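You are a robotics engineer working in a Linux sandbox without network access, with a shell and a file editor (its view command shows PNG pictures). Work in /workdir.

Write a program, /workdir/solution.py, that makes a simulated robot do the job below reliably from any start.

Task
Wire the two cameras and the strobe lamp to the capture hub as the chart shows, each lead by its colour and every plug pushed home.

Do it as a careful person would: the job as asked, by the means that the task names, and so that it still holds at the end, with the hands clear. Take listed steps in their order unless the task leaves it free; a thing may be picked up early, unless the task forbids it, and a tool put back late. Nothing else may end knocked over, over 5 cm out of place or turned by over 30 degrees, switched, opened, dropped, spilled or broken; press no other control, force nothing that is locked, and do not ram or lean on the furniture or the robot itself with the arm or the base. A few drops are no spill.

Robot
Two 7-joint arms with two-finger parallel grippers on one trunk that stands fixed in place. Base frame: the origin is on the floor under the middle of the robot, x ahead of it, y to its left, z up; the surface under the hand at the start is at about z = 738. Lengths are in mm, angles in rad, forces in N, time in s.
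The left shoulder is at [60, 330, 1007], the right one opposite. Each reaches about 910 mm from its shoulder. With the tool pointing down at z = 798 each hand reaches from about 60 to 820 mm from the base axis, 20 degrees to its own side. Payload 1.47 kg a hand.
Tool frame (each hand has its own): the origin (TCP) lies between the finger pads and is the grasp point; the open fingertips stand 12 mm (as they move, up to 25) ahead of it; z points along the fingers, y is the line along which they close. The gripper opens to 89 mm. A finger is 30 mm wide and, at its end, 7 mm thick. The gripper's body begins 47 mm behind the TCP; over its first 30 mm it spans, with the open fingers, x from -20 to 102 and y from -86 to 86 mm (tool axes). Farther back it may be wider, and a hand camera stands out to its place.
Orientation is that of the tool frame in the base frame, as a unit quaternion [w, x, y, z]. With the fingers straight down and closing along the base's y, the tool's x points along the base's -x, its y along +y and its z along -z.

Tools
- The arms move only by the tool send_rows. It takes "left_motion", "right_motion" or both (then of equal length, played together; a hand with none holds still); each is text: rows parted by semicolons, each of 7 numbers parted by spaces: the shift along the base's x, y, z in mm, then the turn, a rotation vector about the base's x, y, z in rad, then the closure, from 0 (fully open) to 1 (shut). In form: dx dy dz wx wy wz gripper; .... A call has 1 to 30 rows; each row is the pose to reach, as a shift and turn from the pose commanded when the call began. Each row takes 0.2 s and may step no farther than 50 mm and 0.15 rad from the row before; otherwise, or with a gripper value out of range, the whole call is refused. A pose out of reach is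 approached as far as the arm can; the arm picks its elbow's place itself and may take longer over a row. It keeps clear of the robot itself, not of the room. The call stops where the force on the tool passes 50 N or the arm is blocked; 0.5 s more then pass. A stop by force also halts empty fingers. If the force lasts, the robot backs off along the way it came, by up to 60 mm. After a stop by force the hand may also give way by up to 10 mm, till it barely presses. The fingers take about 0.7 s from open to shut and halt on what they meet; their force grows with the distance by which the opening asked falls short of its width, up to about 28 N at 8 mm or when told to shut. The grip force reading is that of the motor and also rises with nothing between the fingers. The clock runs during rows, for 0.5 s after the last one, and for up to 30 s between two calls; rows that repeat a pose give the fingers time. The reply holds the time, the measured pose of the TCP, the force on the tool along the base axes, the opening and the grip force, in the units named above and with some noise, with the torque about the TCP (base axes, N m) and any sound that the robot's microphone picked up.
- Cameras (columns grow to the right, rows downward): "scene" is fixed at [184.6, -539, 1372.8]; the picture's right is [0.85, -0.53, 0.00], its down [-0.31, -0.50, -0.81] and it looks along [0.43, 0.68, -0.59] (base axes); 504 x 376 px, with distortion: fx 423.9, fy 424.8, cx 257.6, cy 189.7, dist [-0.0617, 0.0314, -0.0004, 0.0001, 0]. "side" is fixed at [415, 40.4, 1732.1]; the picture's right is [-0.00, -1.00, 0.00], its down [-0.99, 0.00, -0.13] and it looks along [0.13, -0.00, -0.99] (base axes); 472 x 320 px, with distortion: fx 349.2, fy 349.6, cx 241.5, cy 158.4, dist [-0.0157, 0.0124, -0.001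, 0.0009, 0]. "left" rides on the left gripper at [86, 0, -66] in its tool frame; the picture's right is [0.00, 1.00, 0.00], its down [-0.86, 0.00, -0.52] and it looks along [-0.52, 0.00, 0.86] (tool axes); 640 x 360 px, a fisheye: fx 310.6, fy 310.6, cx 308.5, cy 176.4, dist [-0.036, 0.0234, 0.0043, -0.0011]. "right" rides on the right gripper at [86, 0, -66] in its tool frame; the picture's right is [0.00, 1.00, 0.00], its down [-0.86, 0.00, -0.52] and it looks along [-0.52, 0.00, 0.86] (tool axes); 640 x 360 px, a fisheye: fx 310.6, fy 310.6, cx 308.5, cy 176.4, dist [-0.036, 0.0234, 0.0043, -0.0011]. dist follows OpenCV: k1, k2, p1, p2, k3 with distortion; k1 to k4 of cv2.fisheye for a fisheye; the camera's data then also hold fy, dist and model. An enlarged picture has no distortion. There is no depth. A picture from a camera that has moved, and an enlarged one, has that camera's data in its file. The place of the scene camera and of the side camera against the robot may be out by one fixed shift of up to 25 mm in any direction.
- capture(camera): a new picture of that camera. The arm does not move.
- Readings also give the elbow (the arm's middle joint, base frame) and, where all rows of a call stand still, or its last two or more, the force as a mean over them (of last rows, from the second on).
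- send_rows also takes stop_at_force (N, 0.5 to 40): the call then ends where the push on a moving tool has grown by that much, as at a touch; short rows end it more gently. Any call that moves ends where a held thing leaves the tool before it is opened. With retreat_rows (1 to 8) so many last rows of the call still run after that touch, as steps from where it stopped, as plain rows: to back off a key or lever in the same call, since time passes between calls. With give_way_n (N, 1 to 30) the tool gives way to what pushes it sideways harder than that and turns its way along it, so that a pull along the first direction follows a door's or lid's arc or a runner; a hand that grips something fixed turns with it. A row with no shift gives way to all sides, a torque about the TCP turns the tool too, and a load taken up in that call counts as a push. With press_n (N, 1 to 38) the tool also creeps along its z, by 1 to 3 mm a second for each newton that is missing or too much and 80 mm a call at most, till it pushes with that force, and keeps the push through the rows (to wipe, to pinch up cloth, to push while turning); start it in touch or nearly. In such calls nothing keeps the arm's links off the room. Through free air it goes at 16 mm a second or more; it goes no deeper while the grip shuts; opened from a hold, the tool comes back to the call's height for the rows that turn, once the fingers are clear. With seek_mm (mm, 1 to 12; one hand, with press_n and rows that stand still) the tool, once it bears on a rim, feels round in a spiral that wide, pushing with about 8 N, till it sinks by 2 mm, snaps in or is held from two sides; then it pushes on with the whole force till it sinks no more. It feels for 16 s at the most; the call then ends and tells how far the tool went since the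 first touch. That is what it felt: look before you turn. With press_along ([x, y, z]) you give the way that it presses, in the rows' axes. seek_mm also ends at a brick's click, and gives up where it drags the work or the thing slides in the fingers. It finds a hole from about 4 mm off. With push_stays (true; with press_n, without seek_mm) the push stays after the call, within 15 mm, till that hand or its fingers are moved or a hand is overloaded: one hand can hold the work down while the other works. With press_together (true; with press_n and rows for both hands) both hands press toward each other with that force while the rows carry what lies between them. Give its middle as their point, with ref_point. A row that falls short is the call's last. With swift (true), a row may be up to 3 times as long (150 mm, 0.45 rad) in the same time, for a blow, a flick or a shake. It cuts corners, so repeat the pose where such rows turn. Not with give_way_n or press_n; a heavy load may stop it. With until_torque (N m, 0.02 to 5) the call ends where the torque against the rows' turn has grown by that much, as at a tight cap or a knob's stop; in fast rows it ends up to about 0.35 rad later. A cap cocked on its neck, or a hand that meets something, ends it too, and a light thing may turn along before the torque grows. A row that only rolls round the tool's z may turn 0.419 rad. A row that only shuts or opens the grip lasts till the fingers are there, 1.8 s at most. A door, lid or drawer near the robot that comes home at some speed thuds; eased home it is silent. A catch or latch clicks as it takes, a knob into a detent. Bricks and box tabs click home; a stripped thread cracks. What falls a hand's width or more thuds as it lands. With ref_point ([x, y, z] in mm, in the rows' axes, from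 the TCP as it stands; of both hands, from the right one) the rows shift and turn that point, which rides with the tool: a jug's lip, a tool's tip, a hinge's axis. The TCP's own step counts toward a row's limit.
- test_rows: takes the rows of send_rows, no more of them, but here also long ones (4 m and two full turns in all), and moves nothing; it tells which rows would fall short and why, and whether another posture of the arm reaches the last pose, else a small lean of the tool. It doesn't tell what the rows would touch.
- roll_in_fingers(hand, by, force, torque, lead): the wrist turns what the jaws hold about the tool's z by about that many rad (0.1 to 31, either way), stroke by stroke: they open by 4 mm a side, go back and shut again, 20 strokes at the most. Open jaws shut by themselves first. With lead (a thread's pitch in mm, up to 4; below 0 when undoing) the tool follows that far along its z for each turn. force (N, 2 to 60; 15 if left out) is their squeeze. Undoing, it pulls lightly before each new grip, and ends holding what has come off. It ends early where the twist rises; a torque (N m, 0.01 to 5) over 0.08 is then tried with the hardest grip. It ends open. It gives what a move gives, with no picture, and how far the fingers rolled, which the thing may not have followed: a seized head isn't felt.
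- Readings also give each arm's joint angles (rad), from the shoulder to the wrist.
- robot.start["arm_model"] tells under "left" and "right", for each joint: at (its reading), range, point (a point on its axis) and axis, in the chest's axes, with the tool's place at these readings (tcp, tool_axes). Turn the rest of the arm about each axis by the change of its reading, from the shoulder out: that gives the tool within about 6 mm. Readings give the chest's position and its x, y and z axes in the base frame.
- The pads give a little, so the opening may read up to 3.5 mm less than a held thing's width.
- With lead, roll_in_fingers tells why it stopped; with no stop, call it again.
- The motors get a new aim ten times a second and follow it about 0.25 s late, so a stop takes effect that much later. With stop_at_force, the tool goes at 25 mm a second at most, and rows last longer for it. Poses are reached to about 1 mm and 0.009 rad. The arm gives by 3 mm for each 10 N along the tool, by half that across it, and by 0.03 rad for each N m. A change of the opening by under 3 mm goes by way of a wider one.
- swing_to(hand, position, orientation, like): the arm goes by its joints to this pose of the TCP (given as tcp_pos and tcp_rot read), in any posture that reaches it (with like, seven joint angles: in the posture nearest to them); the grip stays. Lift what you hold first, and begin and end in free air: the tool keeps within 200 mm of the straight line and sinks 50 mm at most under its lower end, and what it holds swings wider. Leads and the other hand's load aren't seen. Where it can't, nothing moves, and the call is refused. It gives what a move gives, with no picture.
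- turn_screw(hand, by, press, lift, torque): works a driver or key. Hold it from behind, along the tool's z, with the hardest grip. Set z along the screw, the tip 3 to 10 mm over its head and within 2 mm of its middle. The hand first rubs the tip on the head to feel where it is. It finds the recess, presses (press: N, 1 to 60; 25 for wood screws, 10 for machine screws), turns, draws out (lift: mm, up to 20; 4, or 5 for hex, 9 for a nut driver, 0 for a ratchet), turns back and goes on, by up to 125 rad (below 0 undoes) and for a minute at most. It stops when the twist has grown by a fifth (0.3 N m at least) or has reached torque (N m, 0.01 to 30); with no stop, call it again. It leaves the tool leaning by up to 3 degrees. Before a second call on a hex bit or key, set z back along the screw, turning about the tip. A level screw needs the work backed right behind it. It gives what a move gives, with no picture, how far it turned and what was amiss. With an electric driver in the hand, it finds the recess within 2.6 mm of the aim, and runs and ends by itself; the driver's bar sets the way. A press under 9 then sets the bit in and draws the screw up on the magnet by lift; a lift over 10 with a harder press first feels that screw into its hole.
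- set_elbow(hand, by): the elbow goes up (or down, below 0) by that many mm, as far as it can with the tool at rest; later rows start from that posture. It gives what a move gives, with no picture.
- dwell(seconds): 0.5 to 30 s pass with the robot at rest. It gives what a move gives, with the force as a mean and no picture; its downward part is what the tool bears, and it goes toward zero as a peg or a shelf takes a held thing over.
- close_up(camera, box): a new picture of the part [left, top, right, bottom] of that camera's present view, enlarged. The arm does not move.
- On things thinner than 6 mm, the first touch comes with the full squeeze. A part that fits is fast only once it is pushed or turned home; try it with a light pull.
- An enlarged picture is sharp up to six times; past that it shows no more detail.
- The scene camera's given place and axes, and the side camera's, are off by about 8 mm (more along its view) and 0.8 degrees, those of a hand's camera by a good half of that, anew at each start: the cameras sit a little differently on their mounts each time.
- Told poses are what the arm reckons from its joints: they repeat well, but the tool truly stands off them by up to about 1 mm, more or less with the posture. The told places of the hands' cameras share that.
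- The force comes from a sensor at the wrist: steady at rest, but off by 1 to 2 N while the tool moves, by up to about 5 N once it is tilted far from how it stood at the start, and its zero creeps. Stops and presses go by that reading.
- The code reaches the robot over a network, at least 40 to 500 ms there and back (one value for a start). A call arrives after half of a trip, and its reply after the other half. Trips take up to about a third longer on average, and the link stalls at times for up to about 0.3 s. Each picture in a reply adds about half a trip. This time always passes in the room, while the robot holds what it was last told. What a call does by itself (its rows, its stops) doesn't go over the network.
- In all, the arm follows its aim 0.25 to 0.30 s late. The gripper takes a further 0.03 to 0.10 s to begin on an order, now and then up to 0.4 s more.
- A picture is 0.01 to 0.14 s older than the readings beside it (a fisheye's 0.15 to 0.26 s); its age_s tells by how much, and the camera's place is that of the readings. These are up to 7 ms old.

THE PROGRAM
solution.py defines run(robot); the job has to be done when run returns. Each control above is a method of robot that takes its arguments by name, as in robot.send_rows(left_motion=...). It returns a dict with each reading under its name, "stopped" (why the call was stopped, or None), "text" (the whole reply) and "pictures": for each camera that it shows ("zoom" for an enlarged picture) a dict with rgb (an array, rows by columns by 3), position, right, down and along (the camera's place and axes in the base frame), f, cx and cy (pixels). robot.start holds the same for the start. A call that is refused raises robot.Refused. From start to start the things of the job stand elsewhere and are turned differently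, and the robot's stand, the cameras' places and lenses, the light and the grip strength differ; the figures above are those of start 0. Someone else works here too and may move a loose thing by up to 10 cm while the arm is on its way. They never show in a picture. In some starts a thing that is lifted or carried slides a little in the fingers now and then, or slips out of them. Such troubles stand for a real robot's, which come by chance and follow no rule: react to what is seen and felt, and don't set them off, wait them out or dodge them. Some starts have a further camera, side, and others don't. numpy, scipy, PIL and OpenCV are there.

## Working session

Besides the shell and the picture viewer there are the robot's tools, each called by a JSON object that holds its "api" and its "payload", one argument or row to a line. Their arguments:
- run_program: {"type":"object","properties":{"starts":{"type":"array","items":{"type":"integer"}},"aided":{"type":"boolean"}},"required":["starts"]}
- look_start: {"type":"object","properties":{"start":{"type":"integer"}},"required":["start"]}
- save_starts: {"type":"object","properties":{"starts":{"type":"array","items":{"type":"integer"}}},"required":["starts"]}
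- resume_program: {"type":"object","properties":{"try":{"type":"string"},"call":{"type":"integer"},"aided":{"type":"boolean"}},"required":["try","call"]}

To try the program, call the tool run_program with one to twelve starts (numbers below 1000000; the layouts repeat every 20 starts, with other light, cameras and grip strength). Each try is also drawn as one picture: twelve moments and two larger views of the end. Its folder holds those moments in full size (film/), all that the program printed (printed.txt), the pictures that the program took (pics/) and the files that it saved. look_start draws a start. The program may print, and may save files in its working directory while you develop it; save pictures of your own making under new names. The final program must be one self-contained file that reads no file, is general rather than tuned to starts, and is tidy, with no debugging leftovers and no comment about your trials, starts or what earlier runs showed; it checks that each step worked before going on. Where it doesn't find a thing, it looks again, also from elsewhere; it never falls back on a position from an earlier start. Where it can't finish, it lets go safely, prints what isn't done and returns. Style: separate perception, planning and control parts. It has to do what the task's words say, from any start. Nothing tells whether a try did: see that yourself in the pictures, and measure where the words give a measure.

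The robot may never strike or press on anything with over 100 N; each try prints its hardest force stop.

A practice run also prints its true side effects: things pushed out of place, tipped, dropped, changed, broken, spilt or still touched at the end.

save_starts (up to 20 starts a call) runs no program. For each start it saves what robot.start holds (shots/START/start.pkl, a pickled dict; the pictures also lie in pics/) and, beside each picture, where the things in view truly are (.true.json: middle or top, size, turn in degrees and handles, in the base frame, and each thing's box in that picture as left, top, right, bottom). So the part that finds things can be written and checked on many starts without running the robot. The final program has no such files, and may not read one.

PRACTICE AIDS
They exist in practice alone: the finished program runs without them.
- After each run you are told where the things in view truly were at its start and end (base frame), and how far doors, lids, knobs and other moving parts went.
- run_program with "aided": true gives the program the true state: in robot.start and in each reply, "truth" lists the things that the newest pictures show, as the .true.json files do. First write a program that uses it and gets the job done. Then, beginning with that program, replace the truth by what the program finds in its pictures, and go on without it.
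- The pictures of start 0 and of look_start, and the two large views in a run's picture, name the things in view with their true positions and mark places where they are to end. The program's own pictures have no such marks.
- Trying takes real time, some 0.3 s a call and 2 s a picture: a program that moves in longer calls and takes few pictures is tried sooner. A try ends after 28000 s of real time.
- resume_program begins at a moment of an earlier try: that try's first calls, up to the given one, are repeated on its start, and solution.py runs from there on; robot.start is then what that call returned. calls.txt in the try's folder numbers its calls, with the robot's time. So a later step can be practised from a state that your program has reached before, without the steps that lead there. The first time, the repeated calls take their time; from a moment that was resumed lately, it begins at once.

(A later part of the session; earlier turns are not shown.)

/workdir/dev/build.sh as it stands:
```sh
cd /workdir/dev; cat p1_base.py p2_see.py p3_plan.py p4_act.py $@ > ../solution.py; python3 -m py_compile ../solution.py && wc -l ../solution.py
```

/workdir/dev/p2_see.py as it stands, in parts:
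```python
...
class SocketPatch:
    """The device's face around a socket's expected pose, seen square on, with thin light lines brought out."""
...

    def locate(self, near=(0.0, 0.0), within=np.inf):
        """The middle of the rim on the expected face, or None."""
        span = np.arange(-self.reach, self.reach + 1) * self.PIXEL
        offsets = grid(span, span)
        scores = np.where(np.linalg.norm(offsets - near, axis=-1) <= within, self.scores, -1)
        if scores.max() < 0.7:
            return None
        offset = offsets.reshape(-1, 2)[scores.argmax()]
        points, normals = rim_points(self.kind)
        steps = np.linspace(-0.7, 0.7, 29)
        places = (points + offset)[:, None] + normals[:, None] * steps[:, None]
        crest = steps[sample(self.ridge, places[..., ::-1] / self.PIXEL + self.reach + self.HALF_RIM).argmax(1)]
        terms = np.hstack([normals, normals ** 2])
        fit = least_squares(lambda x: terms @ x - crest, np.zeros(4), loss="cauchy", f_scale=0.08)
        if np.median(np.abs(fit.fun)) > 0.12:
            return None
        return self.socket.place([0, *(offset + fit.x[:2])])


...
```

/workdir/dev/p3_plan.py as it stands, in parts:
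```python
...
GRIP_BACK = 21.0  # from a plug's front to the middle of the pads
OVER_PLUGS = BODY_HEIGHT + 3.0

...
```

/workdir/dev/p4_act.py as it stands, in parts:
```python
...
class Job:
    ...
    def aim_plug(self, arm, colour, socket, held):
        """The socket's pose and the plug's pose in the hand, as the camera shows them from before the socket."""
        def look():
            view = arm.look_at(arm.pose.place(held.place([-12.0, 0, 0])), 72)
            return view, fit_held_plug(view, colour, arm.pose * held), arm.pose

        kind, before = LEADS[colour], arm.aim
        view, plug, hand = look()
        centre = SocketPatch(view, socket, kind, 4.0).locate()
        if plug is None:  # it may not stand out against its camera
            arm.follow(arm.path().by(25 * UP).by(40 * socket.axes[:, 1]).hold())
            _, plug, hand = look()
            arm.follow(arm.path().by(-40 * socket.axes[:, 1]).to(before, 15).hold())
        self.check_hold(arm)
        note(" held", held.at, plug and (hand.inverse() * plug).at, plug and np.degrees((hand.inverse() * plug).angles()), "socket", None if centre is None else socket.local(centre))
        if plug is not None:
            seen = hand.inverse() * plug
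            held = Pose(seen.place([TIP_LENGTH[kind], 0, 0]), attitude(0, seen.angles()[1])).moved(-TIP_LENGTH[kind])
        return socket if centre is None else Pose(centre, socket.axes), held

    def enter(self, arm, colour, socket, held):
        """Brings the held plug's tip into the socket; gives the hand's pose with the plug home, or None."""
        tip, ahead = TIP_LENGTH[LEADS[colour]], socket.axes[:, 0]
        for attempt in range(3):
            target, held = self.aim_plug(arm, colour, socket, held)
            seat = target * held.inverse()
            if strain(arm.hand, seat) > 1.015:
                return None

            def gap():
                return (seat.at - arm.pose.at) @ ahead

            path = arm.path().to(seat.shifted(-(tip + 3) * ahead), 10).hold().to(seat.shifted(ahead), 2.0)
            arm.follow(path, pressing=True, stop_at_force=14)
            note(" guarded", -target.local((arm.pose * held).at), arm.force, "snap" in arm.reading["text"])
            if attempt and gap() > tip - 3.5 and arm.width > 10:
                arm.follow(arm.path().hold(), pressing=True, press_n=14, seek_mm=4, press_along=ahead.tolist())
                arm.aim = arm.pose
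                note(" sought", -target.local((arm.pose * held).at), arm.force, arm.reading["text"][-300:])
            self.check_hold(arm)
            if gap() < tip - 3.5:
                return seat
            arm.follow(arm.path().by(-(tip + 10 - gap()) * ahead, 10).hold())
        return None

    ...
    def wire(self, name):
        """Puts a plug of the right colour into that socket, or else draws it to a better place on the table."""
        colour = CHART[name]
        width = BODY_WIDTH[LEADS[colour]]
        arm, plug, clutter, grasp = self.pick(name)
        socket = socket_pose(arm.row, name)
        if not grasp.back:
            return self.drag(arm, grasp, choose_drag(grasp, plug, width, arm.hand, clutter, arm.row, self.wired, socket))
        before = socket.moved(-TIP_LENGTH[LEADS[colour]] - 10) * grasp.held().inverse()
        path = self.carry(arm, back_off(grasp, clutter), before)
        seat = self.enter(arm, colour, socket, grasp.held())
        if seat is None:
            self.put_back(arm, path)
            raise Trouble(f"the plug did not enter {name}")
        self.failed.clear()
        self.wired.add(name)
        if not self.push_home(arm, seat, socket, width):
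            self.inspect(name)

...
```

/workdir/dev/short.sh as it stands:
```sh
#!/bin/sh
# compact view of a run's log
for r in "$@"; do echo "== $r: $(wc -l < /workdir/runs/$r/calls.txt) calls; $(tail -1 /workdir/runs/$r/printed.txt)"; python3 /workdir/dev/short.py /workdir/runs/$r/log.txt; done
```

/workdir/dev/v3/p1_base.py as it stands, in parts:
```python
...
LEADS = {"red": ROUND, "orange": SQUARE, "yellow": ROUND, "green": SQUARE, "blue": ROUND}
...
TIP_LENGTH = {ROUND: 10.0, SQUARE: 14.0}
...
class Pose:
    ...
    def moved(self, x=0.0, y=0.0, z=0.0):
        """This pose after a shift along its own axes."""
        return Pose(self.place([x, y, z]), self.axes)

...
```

View /workdir/tmp/m.png

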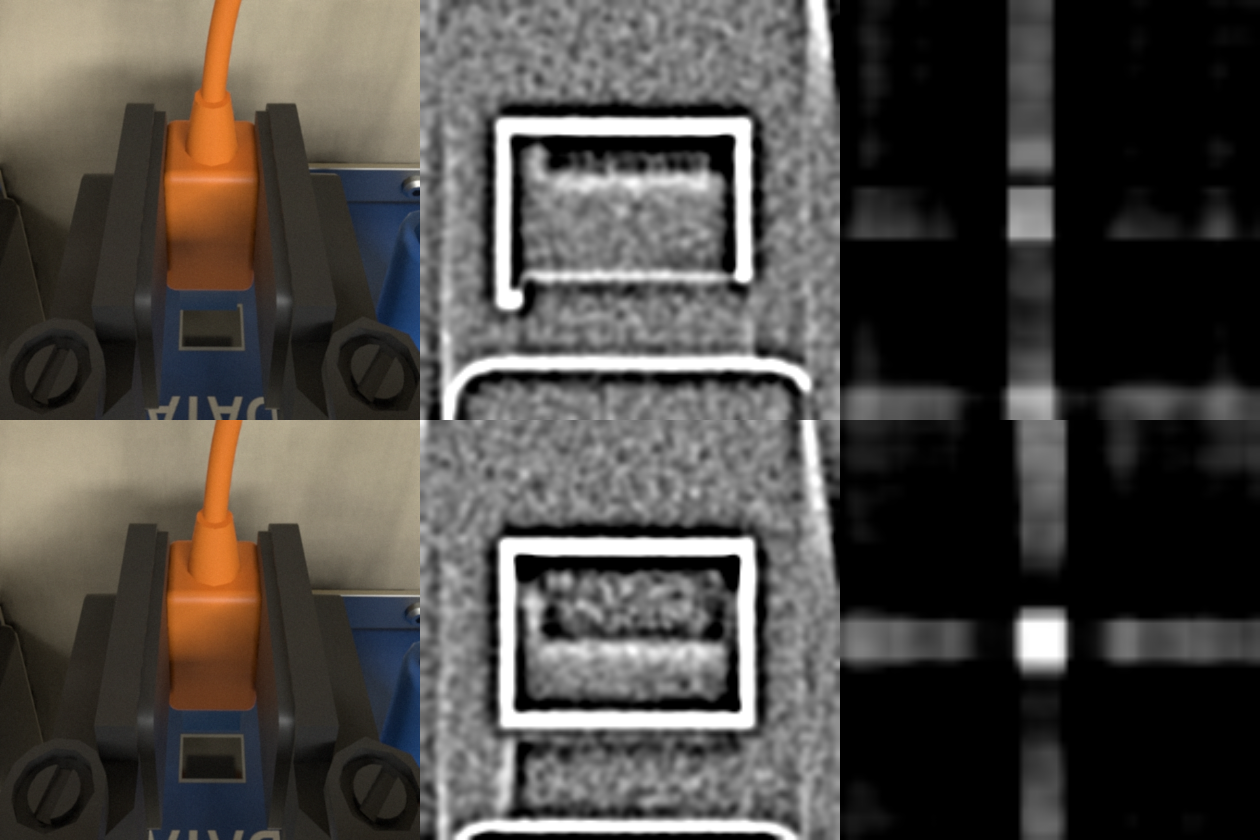

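```bash
cd /workdir/dev; cat > ed.py <<'E'
def sub(f,a,b,n=1):
    s=open(f).read(); assert s.count(a)>=1,(f,a); open(f,'w').write(s.replace(a,b) if n==0 else s.replace(a,b,n))
E
python3 - <<'E'
from ed import sub
sub('p4_act.py','socket.moved(-TIP_LENGTH[LEADS[colour]] - 10)','socket.moved(-TIP_LENGTH[LEADS[colour]] - STAND_OFF)')
sub('p4_act.py','-(tip + 10 - gap())','-(tip + STAND_OFF - gap())')
sub('p4_act.py','SocketPatch(view, socket, kind, 4.0).locate()','SocketPatch(view, socket, kind, 3.0).locate(least=0.8)')
sub('p2_see.py','def locate(self, near=(0.0, 0.0), within=np.inf):','def locate(self, near=(0.0, 0.0), within=np.inf, least=0.7):')
sub('p2_see.py','if scores.max() < 0.7:\n            return None\n        offset','if scores.max() < least:\n            return None\n        offset')
sub('p3_plan.py','OVER_PLUGS =',"STAND_OFF = 15.0  # of a held plug's tip before its socket, so that the camera sees the whole rim\nOVER_PLUGS =")
E
sh build.sh dbg.py
```

```text
1241 ../solution.py
```

{"api": "run_program", "payload": {
  "starts": [0,1,2,3,5,6,7,12,15,18,19,9]
}}

```text
start 0: the program ran to its end; ended at 627 s after 269 calls; force stops 0; side effects: none; picture: runs/017_start0/film.png
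truly, at the start (base frame, mm): red lead middle [475.0, 135.0, 743.0]; red plug middle [568.0, 175.0, 747.0], turned -82.0 degrees; red plug middle [576.0, 124.0, 747.0], turned -82.0 degrees; green lead middle [432.0, 259.0, 743.0]; green plug middle [534.0, 279.0, 747.0], turned -94.0 degrees; green plug middle [530.0, 227.0, 747.0], turned -94.0 degrees; blue lead middle [457.0, 49.0, 747.0]; blue plug middle [549.0, 77.0, 748.0], turned 113.0 degrees; blue plug middle [528.0, -8.0, 747.0], turned 47.0 degrees; orange lead middle [474.0, -195.0, 743.0]; orange plug middle [559.0, -137.0, 747.0], turned -70.0 degrees; orange plug middle [576.0, -186.0, 747.0], turned -70.0 degrees; yellow lead middle [501.0, -51.0, 743.0]; yellow plug middle [600.0, -32.0, 747.0], turned -94.0 degrees; yellow plug middle [597.0, -84.0, 747.0], turned -95.0 degrees; marker block middle [564.0, 455.0, 752.0], turned -96.0 degrees
truly, at the end (base frame, mm): red lead middle [563.0, 211.0, 762.0]; red plug middle [652.0, 297.0, 778.0], turned -90.0 degrees; red plug middle [652.0, 124.0, 778.0], turned -90.0 degrees; green lead middle [556.0, 211.0, 763.0]; green plug middle [654.0, 253.0, 778.0], turned -90.0 degrees; green plug middle [654.0, 168.0, 778.0], turned -90.0 degrees; blue lead middle [577.0, -28.0, 775.0]; blue plug middle [652.0, 36.0, 778.0], turned 91.0 degrees; blue plug middle [652.0, -92.0, 778.0], turned 89.0 degrees; orange lead middle [571.0, -30.0, 768.0]; orange plug middle [654.0, 80.0, 778.0], turned -89.0 degrees; orange plug middle [654.0, -136.0, 778.0], turned -90.0 degrees; yellow lead middle [570.0, -112.0, 764.0]; yellow plug middle [652.0, -8.0, 778.0], turned -90.0 degrees; yellow plug middle [652.0, -216.0, 778.0], turned -91.0 degrees; marker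 block middle [564.0, 455.0, 752.0], turned -96.0 degrees
all ten plugs are home

start 1: the program ran to its end; ended at 565 s after 270 calls; force stops 0; side effects: none; picture: runs/017_start1/film.png
truly, at the start (base frame, mm): red lead middle [347.0, 143.0, 743.0]; red plug middle [447.0, 157.0, 747.0], turned -97.0 degrees; red plug middle [441.0, 106.0, 747.0], turned -97.0 degrees; green lead middle [387.0, 276.0, 743.0]; green plug middle [486.0, 304.0, 747.0], turned -88.0 degrees; green plug middle [488.0, 252.0, 747.0], turned -88.0 degrees; blue lead middle [409.0, 71.0, 743.0]; blue plug middle [510.0, 87.0, 747.0], turned -99.0 degrees; blue plug middle [503.0, 36.0, 747.0], turned -99.0 degrees; orange lead middle [354.0, -206.0, 743.0]; orange plug middle [449.0, -166.0, 747.0], turned -82.0 degrees; orange plug middle [456.0, -218.0, 747.0], turned -82.0 degrees; yellow lead middle [380.0, -56.0, 743.0]; yellow plug middle [480.0, -37.0, 747.0], turned -94.0 degrees; yellow plug middle [476.0, -89.0, 747.0], turned -94.0 degrees; marker block middle [464.0, 455.0, 752.0], turned -96.0 degrees
truly, at the end (base frame, mm): red lead middle [463.0, 211.0, 763.0]; red plug middle [552.0, 297.0, 778.0], turned -90.0 degrees; red plug middle [552.0, 124.0, 779.0], turned -91.0 degrees; green lead middle [456.0, 211.0, 764.0]; green plug middle [554.0, 253.0, 779.0], turned -90.0 degrees; green plug middle [554.0, 168.0, 778.0], turned -90.0 degrees; blue lead middle [459.0, -32.0, 761.0]; blue plug middle [552.0, 36.0, 778.0], turned -90.0 degrees; blue plug middle [552.0, -93.0, 778.0], turned -90.0 degrees; orange lead middle [471.0, -28.0, 769.0]; orange plug middle [554.0, 80.0, 778.0], turned -90.0 degrees; orange plug middle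 [554.0, -137.0, 778.0], turned -90.0 degrees; yellow lead middle [470.0, -112.0, 764.0]; yellow plug middle [552.0, -8.0, 778.0], turned -90.0 degrees; yellow plug middle [552.0, -216.0, 778.0], turned -92.0 degrees; marker block middle [464.0, 455.0, 752.0], turned -96.0 degrees
all ten plugs are home

start 2: the program ran to its end; ended at 594 s after 252 calls; force stops 0; side effects: none; picture: runs/017_start2/film.png
truly, at the start (base frame, mm): red lead middle [338.0, 83.0, 743.0]; red plug middle [422.0, 113.0, 747.0], turned -89.0 degrees; red plug middle [447.0, 79.0, 747.0], turned -82.0 degrees; green lead middle [363.0, 185.0, 743.0]; green plug middle [449.0, 236.0, 747.0], turned -74.0 degrees; green plug middle [468.0, 189.0, 747.0], turned -76.0 degrees; blue lead middle [361.0, 11.0, 743.0]; blue plug middle [458.0, 43.0, 747.0], turned -86.0 degrees; blue plug middle [459.0, -8.0, 747.0], turned -87.0 degrees; orange lead middle [400.0, -276.0, 743.0]; orange plug middle [471.0, -201.0, 747.0], turned -58.0 degrees; orange plug middle [499.0, -245.0, 747.0], turned -58.0 degrees; yellow lead middle [388.0, -78.0, 743.0]; yellow plug middle [488.0, -66.0, 747.0], turned -98.0 degrees; yellow plug middle [481.0, -117.0, 747.0], turned -98.0 degrees; marker block middle [464.0, 405.0, 752.0], turned -96.0 degrees
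truly, at the end (base frame, mm): red lead middle [463.0, 162.0, 763.0]; red plug middle [552.0, 247.0, 778.0], turned -90.0 degrees; red plug middle [552.0, 74.0, 778.0], turned -90.0 degrees; green lead middle [456.0, 160.0, 764.0]; green plug middle [554.0, 203.0, 778.0], turned -90.0 degrees; green plug middle [554.0, 118.0, 778.0], turned -90.0 degrees; blue lead middle [459.0, -79.0, 761.0]; blue plug middle [552.0, -14.0, 778.0], turned -90.0 degrees; blue plug middle [552.0, -143.0, 778.0], turned -90.0 degrees; orange lead middle [471.0, -78.0, 769.0]; orange plug middle [554.0, 30.0, 778.0], turned -89.0 degrees; orange plug middle [554.0, -186.0, 778.0], turned -90.0 degrees; yellow lead middle [470.0, -163.0, 764.0]; yellow plug middle [552.0, -58.0, 778.0], turned -90.0 degrees; yellow plug middle [552.0, -267.0, 778.0], turned -90.0 degrees; marker block middle [464.0, 405.0, 752.0], turned -96.0 degrees
all ten plugs are home

start 3: the program ran to its end; ended at 611 s after 278 calls; force stops 0; side effects: none; picture: runs/017_start3/film.png
truly, at the start (base frame, mm): red lead middle [492.0, 138.0, 743.0]; red plug middle [591.0, 156.0, 747.0], turned -95.0 degrees; red plug middle [587.0, 104.0, 747.0], turned -95.0 degrees; green lead middle [553.0, 316.0, 743.0]; green plug middle [654.0, 295.0, 747.0], turned -116.0 degrees; green plug middle [631.0, 248.0, 747.0], turned -116.0 degrees; blue lead middle [548.0, 19.0, 743.0]; blue plug middle [640.0, 60.0, 747.0], turned -81.0 degrees; blue plug middle [648.0, 9.0, 747.0], turned -81.0 degrees; orange lead middle [550.0, -198.0, 743.0]; orange plug middle [653.0, -191.0, 747.0], turned -101.0 degrees; orange plug middle [643.0, -242.0, 747.0], turned -101.0 degrees; yellow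 lead middle [537.0, -104.0, 747.0]; yellow plug middle [633.0, -79.0, 747.0], turned 112.0 degrees; yellow plug middle [621.0, -126.0, 748.0], turned 65.0 degrees
truly, at the end (base frame, mm): red lead middle [613.0, 211.0, 763.0]; red plug middle [702.0, 297.0, 778.0], turned -90.0 degrees; red plug middle [702.0, 124.0, 778.0], turned -90.0 degrees; green lead middle [606.0, 211.0, 764.0]; green plug middle [704.0, 253.0, 778.0], turned -90.0 degrees; green plug middle [704.0, 168.0, 778.0], turned -90.0 degrees; blue lead middle [608.0, -30.0, 766.0]; blue plug middle [702.0, 36.0, 778.0], turned -90.0 degrees; blue plug middle [702.0, -93.0, 778.0], turned -91.0 degrees; orange lead middle [621.0, -29.0, 772.0]; orange plug middle [704.0, 80.0, 778.0], turned -90.0 degrees; orange plug middle [704.0, -137.0, 778.0], turned -90.0 degrees; yellow lead middle [627.0, -110.0, 766.0]; yellow plug middle [702.0, -8.0, 777.0], turned 89.0 degrees; yellow plug middle [702.0, -217.0, 778.0], turned 89.0 degrees; marker block middle [559.0, 555.0, 752.0], turned -6.0 degrees
all ten plugs are home

start 5: the program ran to its end; ended at 663 s after 261 calls; force stops 0; side effects: none; picture: runs/017_start5/film.png
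truly, at the start (base frame, mm): red lead middle [500.0, 44.0, 744.0]; red plug middle [575.0, 111.0, 747.0], turned -62.0 degrees; red plug middle [600.0, 66.0, 747.0], turned -64.0 degrees; green lead middle [476.0, 183.0, 743.0]; green plug middle [567.0, 232.0, 747.0], turned -76.0 degrees; green plug middle [579.0, 181.0, 747.0], turned -76.0 degrees; blue lead middle [507.0, -9.0, 744.0]; blue plug middle [603.0, 22.0, 748.0], turned -89.0 degrees; blue plug middle [607.0, -33.0, 747.0], turned -88.0 degrees; orange lead middle [463.0, -216.0, 743.0]; orange plug middle [566.0, -223.0, 747.0], turned -109.0 degrees; orange plug middle [549.0, -272.0, 747.0], turned -109.0 degrees; yellow lead middle [500.0, -120.0, 743.0]; yellow plug middle [599.0, -98.0, 747.0], turned -92.0 degrees; yellow plug middle [597.0, -150.0, 747.0], turned -92.0 degrees
truly, at the end (base frame, mm): red lead middle [563.0, 159.0, 762.0]; red plug middle [652.0, 247.0, 778.0], turned -90.0 degrees; red plug middle [652.0, 74.0, 778.0], turned -90.0 degrees; green lead middle [556.0, 160.0, 763.0]; green plug middle [654.0, 203.0, 778.0], turned -90.0 degrees; green plug middle [654.0, 118.0, 778.0], turned -90.0 degrees; blue lead middle [559.0, -75.0, 761.0]; blue plug middle [652.0, -14.0, 778.0], turned -90.0 degrees; blue plug middle [652.0, -142.0, 778.0], turned -92.0 degrees; orange lead middle [571.0, -78.0, 769.0]; orange plug middle [654.0, 30.0, 778.0], turned -90.0 degrees; orange plug middle [654.0, -186.0, 778.0], turned -90.0 degrees; yellow lead middle [569.0, -162.0, 764.0]; yellow plug middle [652.0, -58.0, 778.0], turned -90.0 degrees; yellow plug middle [652.0, -266.0, 778.0], turned -92.0 degrees; marker block middle [509.0, 505.0, 752.0], turned -6.0 degrees
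all ten plugs are home

start 6: the program ran to its end; ended at 552 s after 236 calls; force stops 0; side effects: none; picture: runs/017_start6/film.png
truly, at the start (base frame, mm): red lead middle [473.0, 120.0, 743.0]; red plug middle [574.0, 122.0, 747.0], turned -104.0 degrees; red plug middle [562.0, 72.0, 747.0], turned -104.0 degrees; green lead middle [497.0, 209.0, 743.0]; green plug middle [583.0, 266.0, 747.0], turned -71.0 degrees; green plug middle [599.0, 217.0, 747.0], turned -71.0 degrees; blue lead middle [490.0, -46.0, 743.0]; blue plug middle [572.0, 16.0, 747.0], turned -66.0 degrees; blue plug middle [588.0, -32.0, 747.0], turned -68.0 degrees; orange lead middle [474.0, -206.0, 743.0]; orange plug middle [576.0, -191.0, 747.0], turned -97.0 degrees; orange plug middle [570.0, -243.0, 747.0], turned -97.0 degrees; yellow lead middle [470.0, -114.0, 744.0]; yellow plug middle [569.0, -99.0, 748.0], turned -94.0 degrees; yellow plug middle [566.0, -150.0, 747.0], turned -98.0 degrees
truly, at the end (base frame, mm): red lead middle [563.0, 161.0, 762.0]; red plug middle [652.0, 247.0, 778.0], turned -90.0 degrees; red plug middle [652.0, 74.0, 778.0], turned -90.0 degrees; green lead middle [556.0, 160.0, 763.0]; green plug middle [654.0, 203.0, 778.0], turned -90.0 degrees; green plug middle [654.0, 118.0, 778.0], turned -90.0 degrees; blue lead middle [558.0, -79.0, 762.0]; blue plug middle [652.0, -14.0, 778.0], turned -90.0 degrees; blue plug middle [652.0, -143.0, 779.0], turned -90.0 degrees; orange lead middle [571.0, -78.0, 769.0]; orange plug middle [654.0, 30.0, 778.0], turned -90.0 degrees; orange plug middle [654.0, -187.0, 778.0], turned -90.0 degrees; yellow lead middle [570.0, -162.0, 765.0]; yellow plug middle [652.0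, -58.0, 778.0], turned -89.0 degrees; yellow plug middle [652.0, -266.0, 778.0], turned -91.0 degrees; marker block middle [509.0, 505.0, 752.0], turned -6.0 degrees
all ten plugs are home

start 7: the program ran to its end; ended at 619 s after 308 calls; force stops 0; side effects: none; picture: runs/017_start7/film.png
truly, at the start (base frame, mm): red lead middle [390.0, 23.0, 743.0]; red plug middle [490.0, 36.0, 747.0], turned -98.0 degrees; red plug middle [483.0, -16.0, 747.0], turned -98.0 degrees; green lead middle [370.0, 127.0, 743.0]; green plug middle [472.0, 142.0, 747.0], turned -97.0 degrees; green plug middle [466.0, 90.0, 747.0], turned -97.0 degrees; blue lead middle [351.0, -105.0, 743.0]; blue plug middle [447.0, -75.0, 747.0], turned -87.0 degrees; blue plug middle [450.0, -126.0, 747.0], turned -87.0 degrees; orange lead middle [391.0, -326.0, 743.0]; orange plug middle [490.0, -298.0, 747.0], turned -89.0 degrees; orange plug middle [491.0, -350.0, 747.0], turned -89.0 degrees; yellow lead middle [325.0, -214.0, 743.0]; yellow plug middle [422.0, -185.0, 747.0], turned -88.0 degrees; yellow plug middle [424.0, -236.0, 747.0], turned -88.0 degrees; marker block middle [464.0, 305.0, 752.0], turned -96.0 degrees
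truly, at the end (base frame, mm): red lead middle [464.0, 60.0, 761.0]; red plug middle [552.0, 147.0, 778.0], turned -89.0 degrees; red plug middle [552.0, -26.0, 778.0], turned -90.0 degrees; green lead middle [456.0, 64.0, 762.0]; green plug middle [554.0, 103.0, 778.0], turned -90.0 degrees; green plug middle [554.0, 18.0, 779.0], turned -90.0 degrees; blue lead middle [459.0, -180.0, 762.0]; blue plug middle [552.0, -114.0, 778.0], turned -90.0 degrees; blue plug middle [552.0, -243.0, 778.0], turned -90.0 degrees; orange lead middle [471.0, -178.0, 770.0]; orange plug middle [554.0, -70.0, 778.0], turned -90.0 degrees; orange plug middle [554.0, -287.0, 778.0], turned -90.0 degrees; yellow lead middle [470.0, -263.0, 766.0]; yellow plug middle [552.0, -158.0, 779.0], turned -89.0 degrees; yellow plug middle [552.0, -367.0, 778.0], turned -90.0 degrees; marker block middle [409.0, 405.0, 752.0], turned -6.0 degrees
hub DATA A: the fingers met something beside the green plug
hub DATA A: the fingers met something beside the green plug
hub DATA A: the fingers met something beside the green plug
hub DATA A: the fingers met something beside the green plug
all ten plugs are home

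start 12: the program ran to its end; ended at 547 s after 238 calls; force stops 0; side effects: none; picture: runs/017_start12/film.png
truly, at the start (base frame, mm): red lead middle [452.0, 85.0, 747.0]; red plug middle [541.0, 99.0, 748.0], turned 107.0 degrees; red plug middle [540.0, 49.0, 747.0], turned 61.0 degrees; green lead middle [492.0, 196.0, 743.0]; green plug middle [593.0, 215.0, 747.0], turned -94.0 degrees; green plug middle [589.0, 163.0, 747.0], turned -94.0 degrees; blue lead middle [509.0, -45.0, 743.0]; blue plug middle [608.0, -22.0, 747.0], turned -87.0 degrees; blue plug middle [605.0, -72.0, 747.0], turned -92.0 degrees; orange lead middle [485.0, -240.0, 744.0]; orange plug middle [586.0, -265.0, 748.0], turned -118.0 degrees; orange plug middle [560.0, -311.0, 747.0], turned -119.0 degrees; yellow lead middle [508.0, -170.0, 743.0]; yellow plug middle [593.0, -116.0, 747.0], turned -72.0 degrees; yellow plug middle [609.0, -165.0, 747.0], turned -72.0 degrees; marker block middle [564.0, 355.0, 752.0], turned -96.0 degrees
truly, at the end (base frame, mm): red lead middle [627.0, 94.0, 774.0]; red plug middle [652.0, 197.0, 778.0], turned 91.0 degrees; red plug middle [652.0, 24.0, 778.0], turned 89.0 degrees; green lead middle [556.0, 112.0, 763.0]; green plug middle [654.0, 153.0, 778.0], turned -90.0 degrees; green plug middle [654.0, 68.0, 778.0], turned -90.0 degrees; blue lead middle [558.0, -129.0, 764.0]; blue plug middle [652.0, -64.0, 778.0], turned -90.0 degrees; blue plug middle [652.0, -193.0, 779.0], turned -90.0 degrees; orange lead middle [571.0, -128.0, 770.0]; orange plug middle [654.0, -20.0, 778.0], turned -90.0 degrees; orange plug middle [654.0, -237.0, 778.0], turned -90.0 degrees; yellow lead middle [570.0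, -213.0, 767.0]; yellow plug middle [652.0, -108.0, 779.0], turned -89.0 degrees; yellow plug middle [652.0, -317.0, 778.0], turned -90.0 degrees; marker block middle [509.0, 455.0, 752.0], turned -6.0 degrees
all ten plugs are home

start 15: the program ran to its end; ended at 653 s after 329 calls; force stops 0; side effects: none; picture: runs/017_start15/film.png
truly, at the start (base frame, mm): red lead middle [447.0, 71.0, 743.0]; red plug middle [544.0, 101.0, 747.0], turned -87.0 degrees; red plug middle [546.0, 50.0, 747.0], turned -87.0 degrees; green lead middle [466.0, 241.0, 743.0]; green plug middle [569.0, 244.0, 747.0], turned -103.0 degrees; green plug middle [557.0, 193.0, 747.0], turned -103.0 degrees; blue lead middle [457.0, -34.0, 744.0]; blue plug middle [559.0, 2.0, 747.0], turned -84.0 degrees; blue plug middle [548.0, -48.0, 747.0], turned -79.0 degrees; orange lead middle [478.0, -243.0, 743.0]; orange plug middle [579.0, -224.0, 747.0], turned -94.0 degrees; orange plug middle [575.0, -276.0, 747.0], turned -94.0 degrees; yellow lead middle [488.0, -103.0, 744.0]; yellow plug middle [589.0, -107.0, 747.0], turned -104.0 degrees; yellow plug middle [577.0, -147.0, 747.0], turned -103.0 degrees; marker block middle [564.0, 405.0, 752.0], turned -96.0 degrees
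truly, at the end (base frame, mm): red lead middle [563.0, 161.0, 763.0]; red plug middle [652.0, 247.0, 778.0], turned -90.0 degrees; red plug middle [652.0, 74.0, 778.0], turned -90.0 degrees; green lead middle [556.0, 161.0, 764.0]; green plug middle [654.0, 203.0, 778.0], turned -90.0 degrees; green plug middle [654.0, 118.0, 778.0], turned -90.0 degrees; blue lead middle [559.0, -78.0, 762.0]; blue plug middle [652.0, -14.0, 778.0], turned -90.0 degrees; blue plug middle [652.0, -143.0, 779.0], turned -90.0 degrees; orange lead middle [571.0, -79.0, 769.0]; orange plug middle [654.0, 30.0, 778.0], turned -89.0 degrees; orange plug middle [654.0, -187.0, 778.0], turned -90.0 degrees; yellow lead middle [570.0, -163.0, 763.0]; yellow plug middle [652.0, -58.0, 778.0], turned -88.0 degrees; yellow plug middle [652.0, -267.0, 778.0], turned -90.0 degrees; marker block middle [509.0, 505.0, 752.0], turned -6.0 degrees
blue camera SYNC: there is no sure way to take the blue plug
blue camera SYNC: there is no sure way to take the blue plug
blue camera SYNC: there is no sure way to take the blue plug
blue camera SYNC: there is no sure way to take the blue plug
all ten plugs are home

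start 18: the program ran to its end; ended at 572 s after 268 calls; force stops 0; side effects: none; picture: runs/017_start18/film.png
truly, at the start (base frame, mm): red lead middle [574.0, 77.0, 747.0]; red plug middle [677.0, 58.0, 749.0], turned -116.0 degrees; red plug middle [640.0, -3.0, 748.0], turned -126.0 degrees; green lead middle [552.0, 98.0, 743.0]; green plug middle [639.0, 154.0, 747.0], turned -71.0 degrees; green plug middle [655.0, 105.0, 747.0], turned -71.0 degrees; blue lead middle [511.0, -65.0, 743.0]; blue plug middle [610.0, -45.0, 747.0], turned -94.0 degrees; blue plug middle [607.0, -97.0, 747.0], turned -94.0 degrees; orange lead middle [483.0, -245.0, 743.0]; orange plug middle [585.0, -231.0, 747.0], turned -97.0 degrees; orange plug middle [579.0, -283.0, 747.0], turned -97.0 degrees; yellow lead middle [526.0, -153.0, 743.0]; yellow plug middle [626.0, -138.0, 747.0], turned -96.0 degrees; yellow plug middle [621.0, -189.0, 747.0], turned -96.0 degrees
truly, at the end (base frame, mm): red lead middle [613.0, 111.0, 764.0]; red plug middle [702.0, 197.0, 778.0], turned -90.0 degrees; red plug middle [702.0, 24.0, 778.0], turned -90.0 degrees; green lead middle [606.0, 108.0, 764.0]; green plug middle [704.0, 153.0, 778.0], turned -90.0 degrees; green plug middle [704.0, 68.0, 778.0], turned -90.0 degrees; blue lead middle [608.0, -129.0, 763.0]; blue plug middle [702.0, -64.0, 778.0], turned -90.0 degrees; blue plug middle [702.0, -193.0, 778.0], turned -90.0 degrees; orange lead middle [621.0, -128.0, 769.0]; orange plug middle [704.0, -20.0, 778.0], turned -90.0 degrees; orange plug middle [704.0, -237.0, 778.0], turned -90.0 degrees; yellow lead middle [620.0, -212.0, 765.0]; yellow plug middle [702.0, -108.0, 778.0], turned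 -90.0 degrees; yellow plug middle [702.0, -316.0, 778.0], turned -91.0 degrees; marker block middle [559.0, 455.0, 752.0], turned -6.0 degrees
all ten plugs are home

start 19: the program ran to its end; ended at 554 s after 261 calls; force stops 0; side effects: none; picture: runs/017_start19/film.png
truly, at the start (base frame, mm): red lead middle [459.0, 23.0, 743.0]; red plug middle [559.0, 39.0, 747.0], turned -96.0 degrees; red plug middle [554.0, -13.0, 747.0], turned -96.0 degrees; green lead middle [463.0, 138.0, 743.0]; green plug middle [563.0, 163.0, 747.0], turned -91.0 degrees; green plug middle [562.0, 111.0, 747.0], turned -91.0 degrees; blue lead middle [452.0, -113.0, 743.0]; blue plug middle [539.0, -63.0, 747.0], turned -75.0 degrees; blue plug middle [553.0, -112.0, 747.0], turned -75.0 degrees; orange lead middle [413.0, -302.0, 743.0]; orange plug middle [514.0, -314.0, 747.0], turned -111.0 degrees; orange plug middle [497.0, -362.0, 747.0], turned -111.0 degrees; yellow lead middle [446.0, -247.0, 745.0]; yellow plug middle [544.0, -197.0, 747.0], turned -74.0 degrees; yellow plug middle [542.0, -263.0, 747.0], turned -81.0 degrees; marker block middle [514.0, 305.0, 752.0], turned -96.0 degrees
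truly, at the end (base frame, mm): red lead middle [513.0, 61.0, 762.0]; red plug middle [602.0, 147.0, 778.0], turned -90.0 degrees; red plug middle [602.0, -26.0, 778.0], turned -90.0 degrees; green lead middle [506.0, 62.0, 764.0]; green plug middle [604.0, 103.0, 779.0], turned -90.0 degrees; green plug middle [604.0, 18.0, 778.0], turned -90.0 degrees; blue lead middle [509.0, -179.0, 762.0]; blue plug middle [602.0, -114.0, 778.0], turned -90.0 degrees; blue plug middle [602.0, -243.0, 779.0], turned -90.0 degrees; orange lead middle [521.0, -178.0, 769.0]; orange plug middle [604.0, -70.0, 778.0], turned -90.0 degrees; orange plug middle [604.0, -286.0, 778.0], turned -90.0 degrees; yellow lead middle [520.0, -263.0, 764.0]; yellow plug middle [602.0, -158.0, 778.0], turned -90.0 degrees; yellow plug middle [602.0, -367.0, 778.0], turned -90.0 degrees; marker block middle [459.0, 405.0, 752.0], turned -6.0 degrees
all ten plugs are home

start 9: the program ran to its end; ended at 784 s after 321 calls; force stops 0; side effects: none; picture: runs/017_start9/film.png
truly, at the start (base frame, mm): red lead middle [385.0, 131.0, 744.0]; red plug middle [484.0, 133.0, 747.0], turned -104.0 degrees; red plug middle [476.0, 81.0, 747.0], turned -104.0 degrees; green lead middle [368.0, 198.0, 744.0]; green plug middle [455.0, 255.0, 747.0], turned -70.0 degrees; green plug middle [470.0, 205.0, 747.0], turned -71.0 degrees; blue lead middle [366.0, -16.0, 743.0]; blue plug middle [457.0, 27.0, 747.0], turned -79.0 degrees; blue plug middle [467.0, -24.0, 747.0], turned -79.0 degrees; orange lead middle [363.0, -241.0, 743.0]; orange plug middle [453.0, -191.0, 747.0], turned -75.0 degrees; orange plug middle [466.0, -241.0, 747.0], turned -75.0 degrees;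 yellow lead middle [339.0, -96.0, 743.0]; yellow plug middle [437.0, -68.0, 747.0], turned -89.0 degrees; yellow plug middle [438.0, -120.0, 747.0], turned -89.0 degrees; wiring chart middle [804.0, 12.0, 873.0], turned -80.0 degrees
truly, at the end (base frame, mm): red lead middle [462.0, 158.0, 759.0]; red plug middle [551.0, 245.0, 778.0], turned -85.0 degrees; red plug middle [551.0, 76.0, 777.0], turned -93.0 degrees; green lead middle [456.0, 162.0, 764.0]; green plug middle [554.0, 203.0, 778.0], turned -90.0 degrees; green plug middle [554.0, 118.0, 778.0], turned -90.0 degrees; blue lead middle [458.0, -79.0, 764.0]; blue plug middle [552.0, -14.0, 778.0], turned -90.0 degrees; blue plug middle [552.0, -143.0, 778.0], turned -90.0 degrees; orange lead middle [471.0, -78.0, 771.0]; orange plug middle [554.0, 30.0, 778.0], turned -89.0 degrees; orange plug middle [554.0, -187.0, 779.0], turned -90.0 degrees; yellow lead middle [469.0, -163.0, 767.0]; yellow plug middle [552.0, -58.0, 778.0], turned -89.0 degrees; yellow plug middle [552.0, -267.0, 779.0], turned -91.0 degrees; marker block middle [464.0, 405.0, 752.0], turned -96.0 degrees
all ten plugs are home
```

```bash
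cd /workdir/dev; cp ../solution.py /workdir/dev/solution_017.py; sh short.sh 017_start0 017_start3 017_start12 017_start7 017_start15 017_start9 017_start18 | sed 's/ s1.0 P21 c0//g; s/ s0.9[0-9] P21 c0//g'
```

```text
== 017_start0: 269 calls; all ten plugs are home
hDAB | hDAB + r(-96,-211,20°) drag | bcDA + r(-83,-260,24°) s1.0 P21 c12 drag | sFL r(-56,-164,-5°) ok | hFL + r(-59,-115,49°) ok | bcSY r(-129,-100,-43°) ok | hSYB + r(-106,-44,75°) ok | rcDA | hDAA l(-124,145,-4°) drag | rcDA l(-120,198,-4°) drag | rcSY l(-83,97,8°) s0.87 P21 c0 ok | hSYA l(-81,50,-48°) ok | hDAA + l(-148,180,7°) s0.98 P21sw c36 ok | rcDA l(-150,238,72°) ok | hDAB + r(-111,-200,-2°) s1.0 C c98 drag | hDAB r(-155,-202,-3°) s1.0 P21 c13 ok | bcDA r(-175,-215,-90°) ok
== 017_start3: 278 calls; all ten plugs are home
hDAB | bcDA + r(-60,-325,-11°) drag | hDAB + l(-133,-264,-14°) s0.73 P21 c0 drag | sFL r(-82,-214,-27°) ok | hFL + r(-57,-225,75°) s0.89 P21 c0 slid(9,-1,-19°) NOSNAP [inspect hub FLASH 2.66] ok | bcSY + r(-54,-69,8°) s0.71 P29 c70 ok | hSYB r(-60,-15,43°) ok | rcDA | hDAA l(-74,161,-27°) drag | rcDA l(-125,208,-8°) drag | rcSY l(-110,74,-5°) ok | hSYA l(-115,34,-67°) ok | hDAA + l(-160,179,8°) s0.93 P21 c2 ok | rcDA l(-148,238,71°) ok | hDAB + l(-165,-235,-1°) s0.68 P21 c0 ok | bcDA r(-167,-208,-87°) ok
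== 017_start12: 238 calls; all ten plugs are home
hDAB | bcDA r(-97,-298,-29°) drag | hDAB r(-159,-245,-6°) drag | sFL r(-44,-140,18°) ok | hFL r(-66,-95,55°) ok | bcSY r(-46,-52,-2°) ok | hSYB r(-46,-2,42°) ok | rcDA | hDAA l(-64,182,-4°) drag | rcDA l(-67,230,-15°) drag | rcSY l(-112,123,16°) slid(0,3,3°) ok | hSYA + r(-98,127,-82°) s0.7 P21 c0 ok | hDAA l(-174,134,-17°) ok | rcDA l(-137,256,68°) ok | hDAB + r(-166,-235,0°) s0.73 P21 c0 ok | bcDA r(-168,-204,-84°) s1.0 P21 c13 ok
== 017_start7: 308 calls; all ten plugs are home
hDAB | bcDA r(-62,-281,1°) drag | hDAB r(-159,-237,-4°) drag | sFL r(-127,-165,2°) ok | hFL r(-126,-108,63°) ok | bcSY r(-101,-56,2°) ok | hSYB r(-100,2,58°) ok | rcDA | hDAA l(-87,159,-7°) drag | rcDA l(-86,207,-16°) drag | rcSY l(-61,104,-7°) ok | hSYA l(-72,59,-46°) ok | hDAA + l(-147,182,-2°) s0.79 P21sw c78 TROUBLE hub DATA A the fingers met something beside the green plug | hDAA + l(-147,182,-2°) s0.87 P21 c66 TROUBLE hub DATA A the fingers met something beside the green plug | hDAA + l(-147,182,-2°) s0.92 P21sw c83 TROUBLE hub DATA A the fingers met something beside the green plug | hDAA + l(-148,182,-2°) s0.79 P29 c80 TROUBLE hub DATA A the fingers met something beside the green plug | rcDA + l(-161,210,-13°) s0.94 P21sw c36 slid(-0,-3,4°) ok | hDAB r(-156,-245,-4°) ok | bcDA r(-167,-205,-85°) s1.0 P21 c10 ok | hDAA + l(-136,162,-35°) s0.88 P21sw c33 ok
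== 017_start15: 329 calls; all ten plugs are home
hDAB | bcDA + r(-80,-307,-5°) drag | hDAB + r(-160,-252,-9°) s0.89 P21 c0 drag | sFL r(-76,-181,-14°) ok | hFL + r(-9,-133,22°) s0.78 P29sw c66 ok | bcSY + r(-75,-76,59°) s0.69 Csw c1674 TROUBLE blue camera SYNC there is no sure way to take the blue plug | bcSY + r(-75,-75,59°) s0.88 Csw c1797 TROUBLE blue camera SYNC there is no sure way to take the blue plug | bcSY + r(-75,-74,59°) s0.7 Csw c1897 TROUBLE blue camera SYNC there is no sure way to take the blue plug | bcSY + r(-75,-75,59°) s0.84 Csw c2153 TROUBLE blue camera SYNC there is no sure way to take the blue plug | hSYB r(-118,-43,53°) ok | rcDA | hDAA l(-96,160,-13°) drag | rcDA l(-87,209,-14°) drag | rcSY l(-108,72,3°) ok | hSYA l(-107,41,-58°) ok | hDAA + l(-154,177,8°) ok | rcDA l(-148,240,71°) ok | hDAB + r(-165,-236,-0°) ok | bcDA r(-169,-205,-86°) ok | bcSY + r(-20,-116,10°) s0.79 C c94 drag | bcSY r(-33,-153,-16°) ok
== 017_start9: 321 calls; all ten plugs are home
hDAB | hDAB r(-102,-217,15°) drag | bcDA r(-90,-267,18°) drag | sFL r(-114,-150,1°) ok | hFL r(-114,-94,62°) ok | bcSY r(-84,-51,11°) ok | hSYB r(-93,4,56°) ok | rcDA | rcDA l(-100,230,20°) drag | hDAA l(-85,179,17°) drag | rcSY l(-120,115,-7°) ok | hSYA l(-108,48,-59°) ok | hDAA + l(-86,87,6°) s0.84 C c106 drag![19.1, 2.2, 4.5] | hDAA + l(-113,106,13°) s0.9 C c102 drag![26.5, 5.6, 4.6] | hDAA + l(-117,109,11°) s0.98 C c110 drag![28.8, 4.5, 3.9] | hDAA + l(-117,112,9°) s0.98 C c118 drag![28.5, 4.4, 4.0] | rcDA l(-162,224,39°) ok | hDAB r(-149,-225,6°) ok | bcDA r(-170,-216,-89°) ok | hDAA + l(-109,74,-48°) s0.99 C c118 drag | hDAA l(-108,93,-42°) s0.99 P21 c13 ok
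== 017_start18: 268 calls; all ten plugs are home
hDAB | bcDA + r(-126,-264,-7°) s0.77 P21 c0 drag | hDAB r(-120,-213,-2°) drag | sFL r(-81,-172,-6°) ok | hFL + r(-74,-116,54°) ok | bcSY r(-94,-79,-4°) ok | hSYB r(-86,-20,49°) ok | rcDA | rcDA l(-66,178,18°) drag | hDAA + l(-51,124,10°) s0.49 P21 c26 drag | rcSY l(-48,80,-18°) ok | hSYA l(-72,65,-54°) ok | hDAA l(-174,152,0°) ok | rcDA l(-158,239,66°) ok | hDAB + r(-106,-193,-4°) s0.88 C c98 drag | hDAB + r(-152,-194,-4°) s0.88 P21 c0 ok | bcDA r(-173,-204,-88°) ok
```

```bash
cd /workdir/dev; python3 ortho.py 017_start0@-1 017_start3@-1 017_start12@-4,-3 017_start9@-12,-11,-10,-9,-8,-7,-6,-5,-4,-3,-2,-1
```

```text
(no output)
```

View /workdir/tmp/m.png

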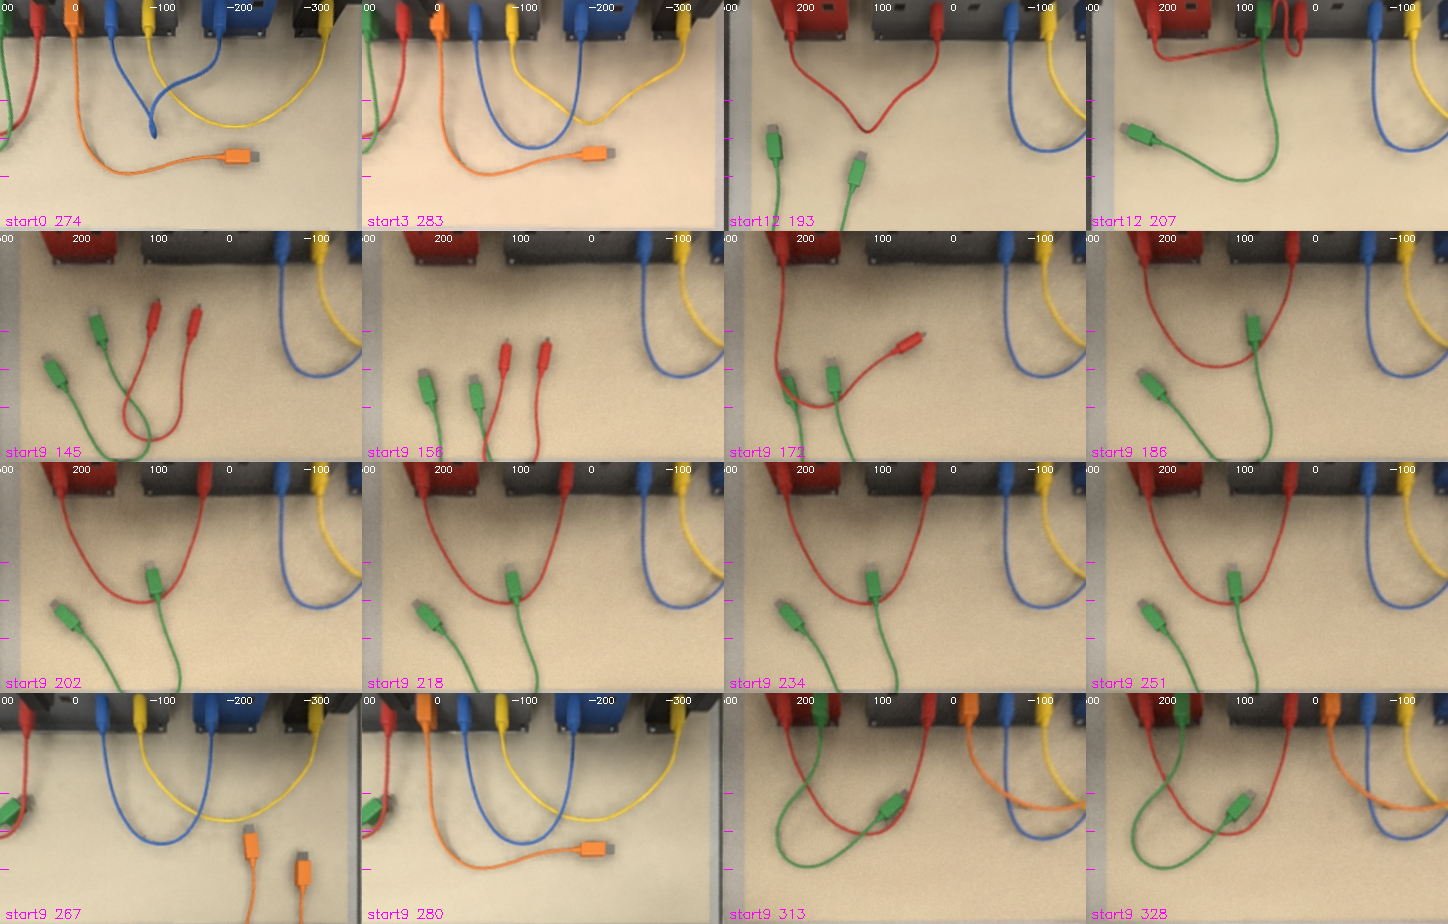

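```bash
cd /workdir/dev; grep -A1 "   seat" ../runs/017_start9/log.txt | tail -9; python3 ortho.py 017_start7@12:16 017_start15@2:10 017_start3@4:8
```

```text
inspect hub DATA B -0.68
   seat [-0.5  0.7 -0. ] [-3.9  1.  -0.4] 0.98
inspect hub SYNC A 0.52
   seat [ 0.9  0.4 -0.9] [-0.1 -0.9  0.5] 1.0
inspect hub DATA A -0.86
   seat [ 0.2 -0.1 -1. ] [-0.1 -0.6  0.3] 1.0
inspect red camera DATA -0.23
   seat [-0.8 -0.3 -0. ] [4.2 0.9 0.2] 1.0
inspect red camera SYNC 0.78
```

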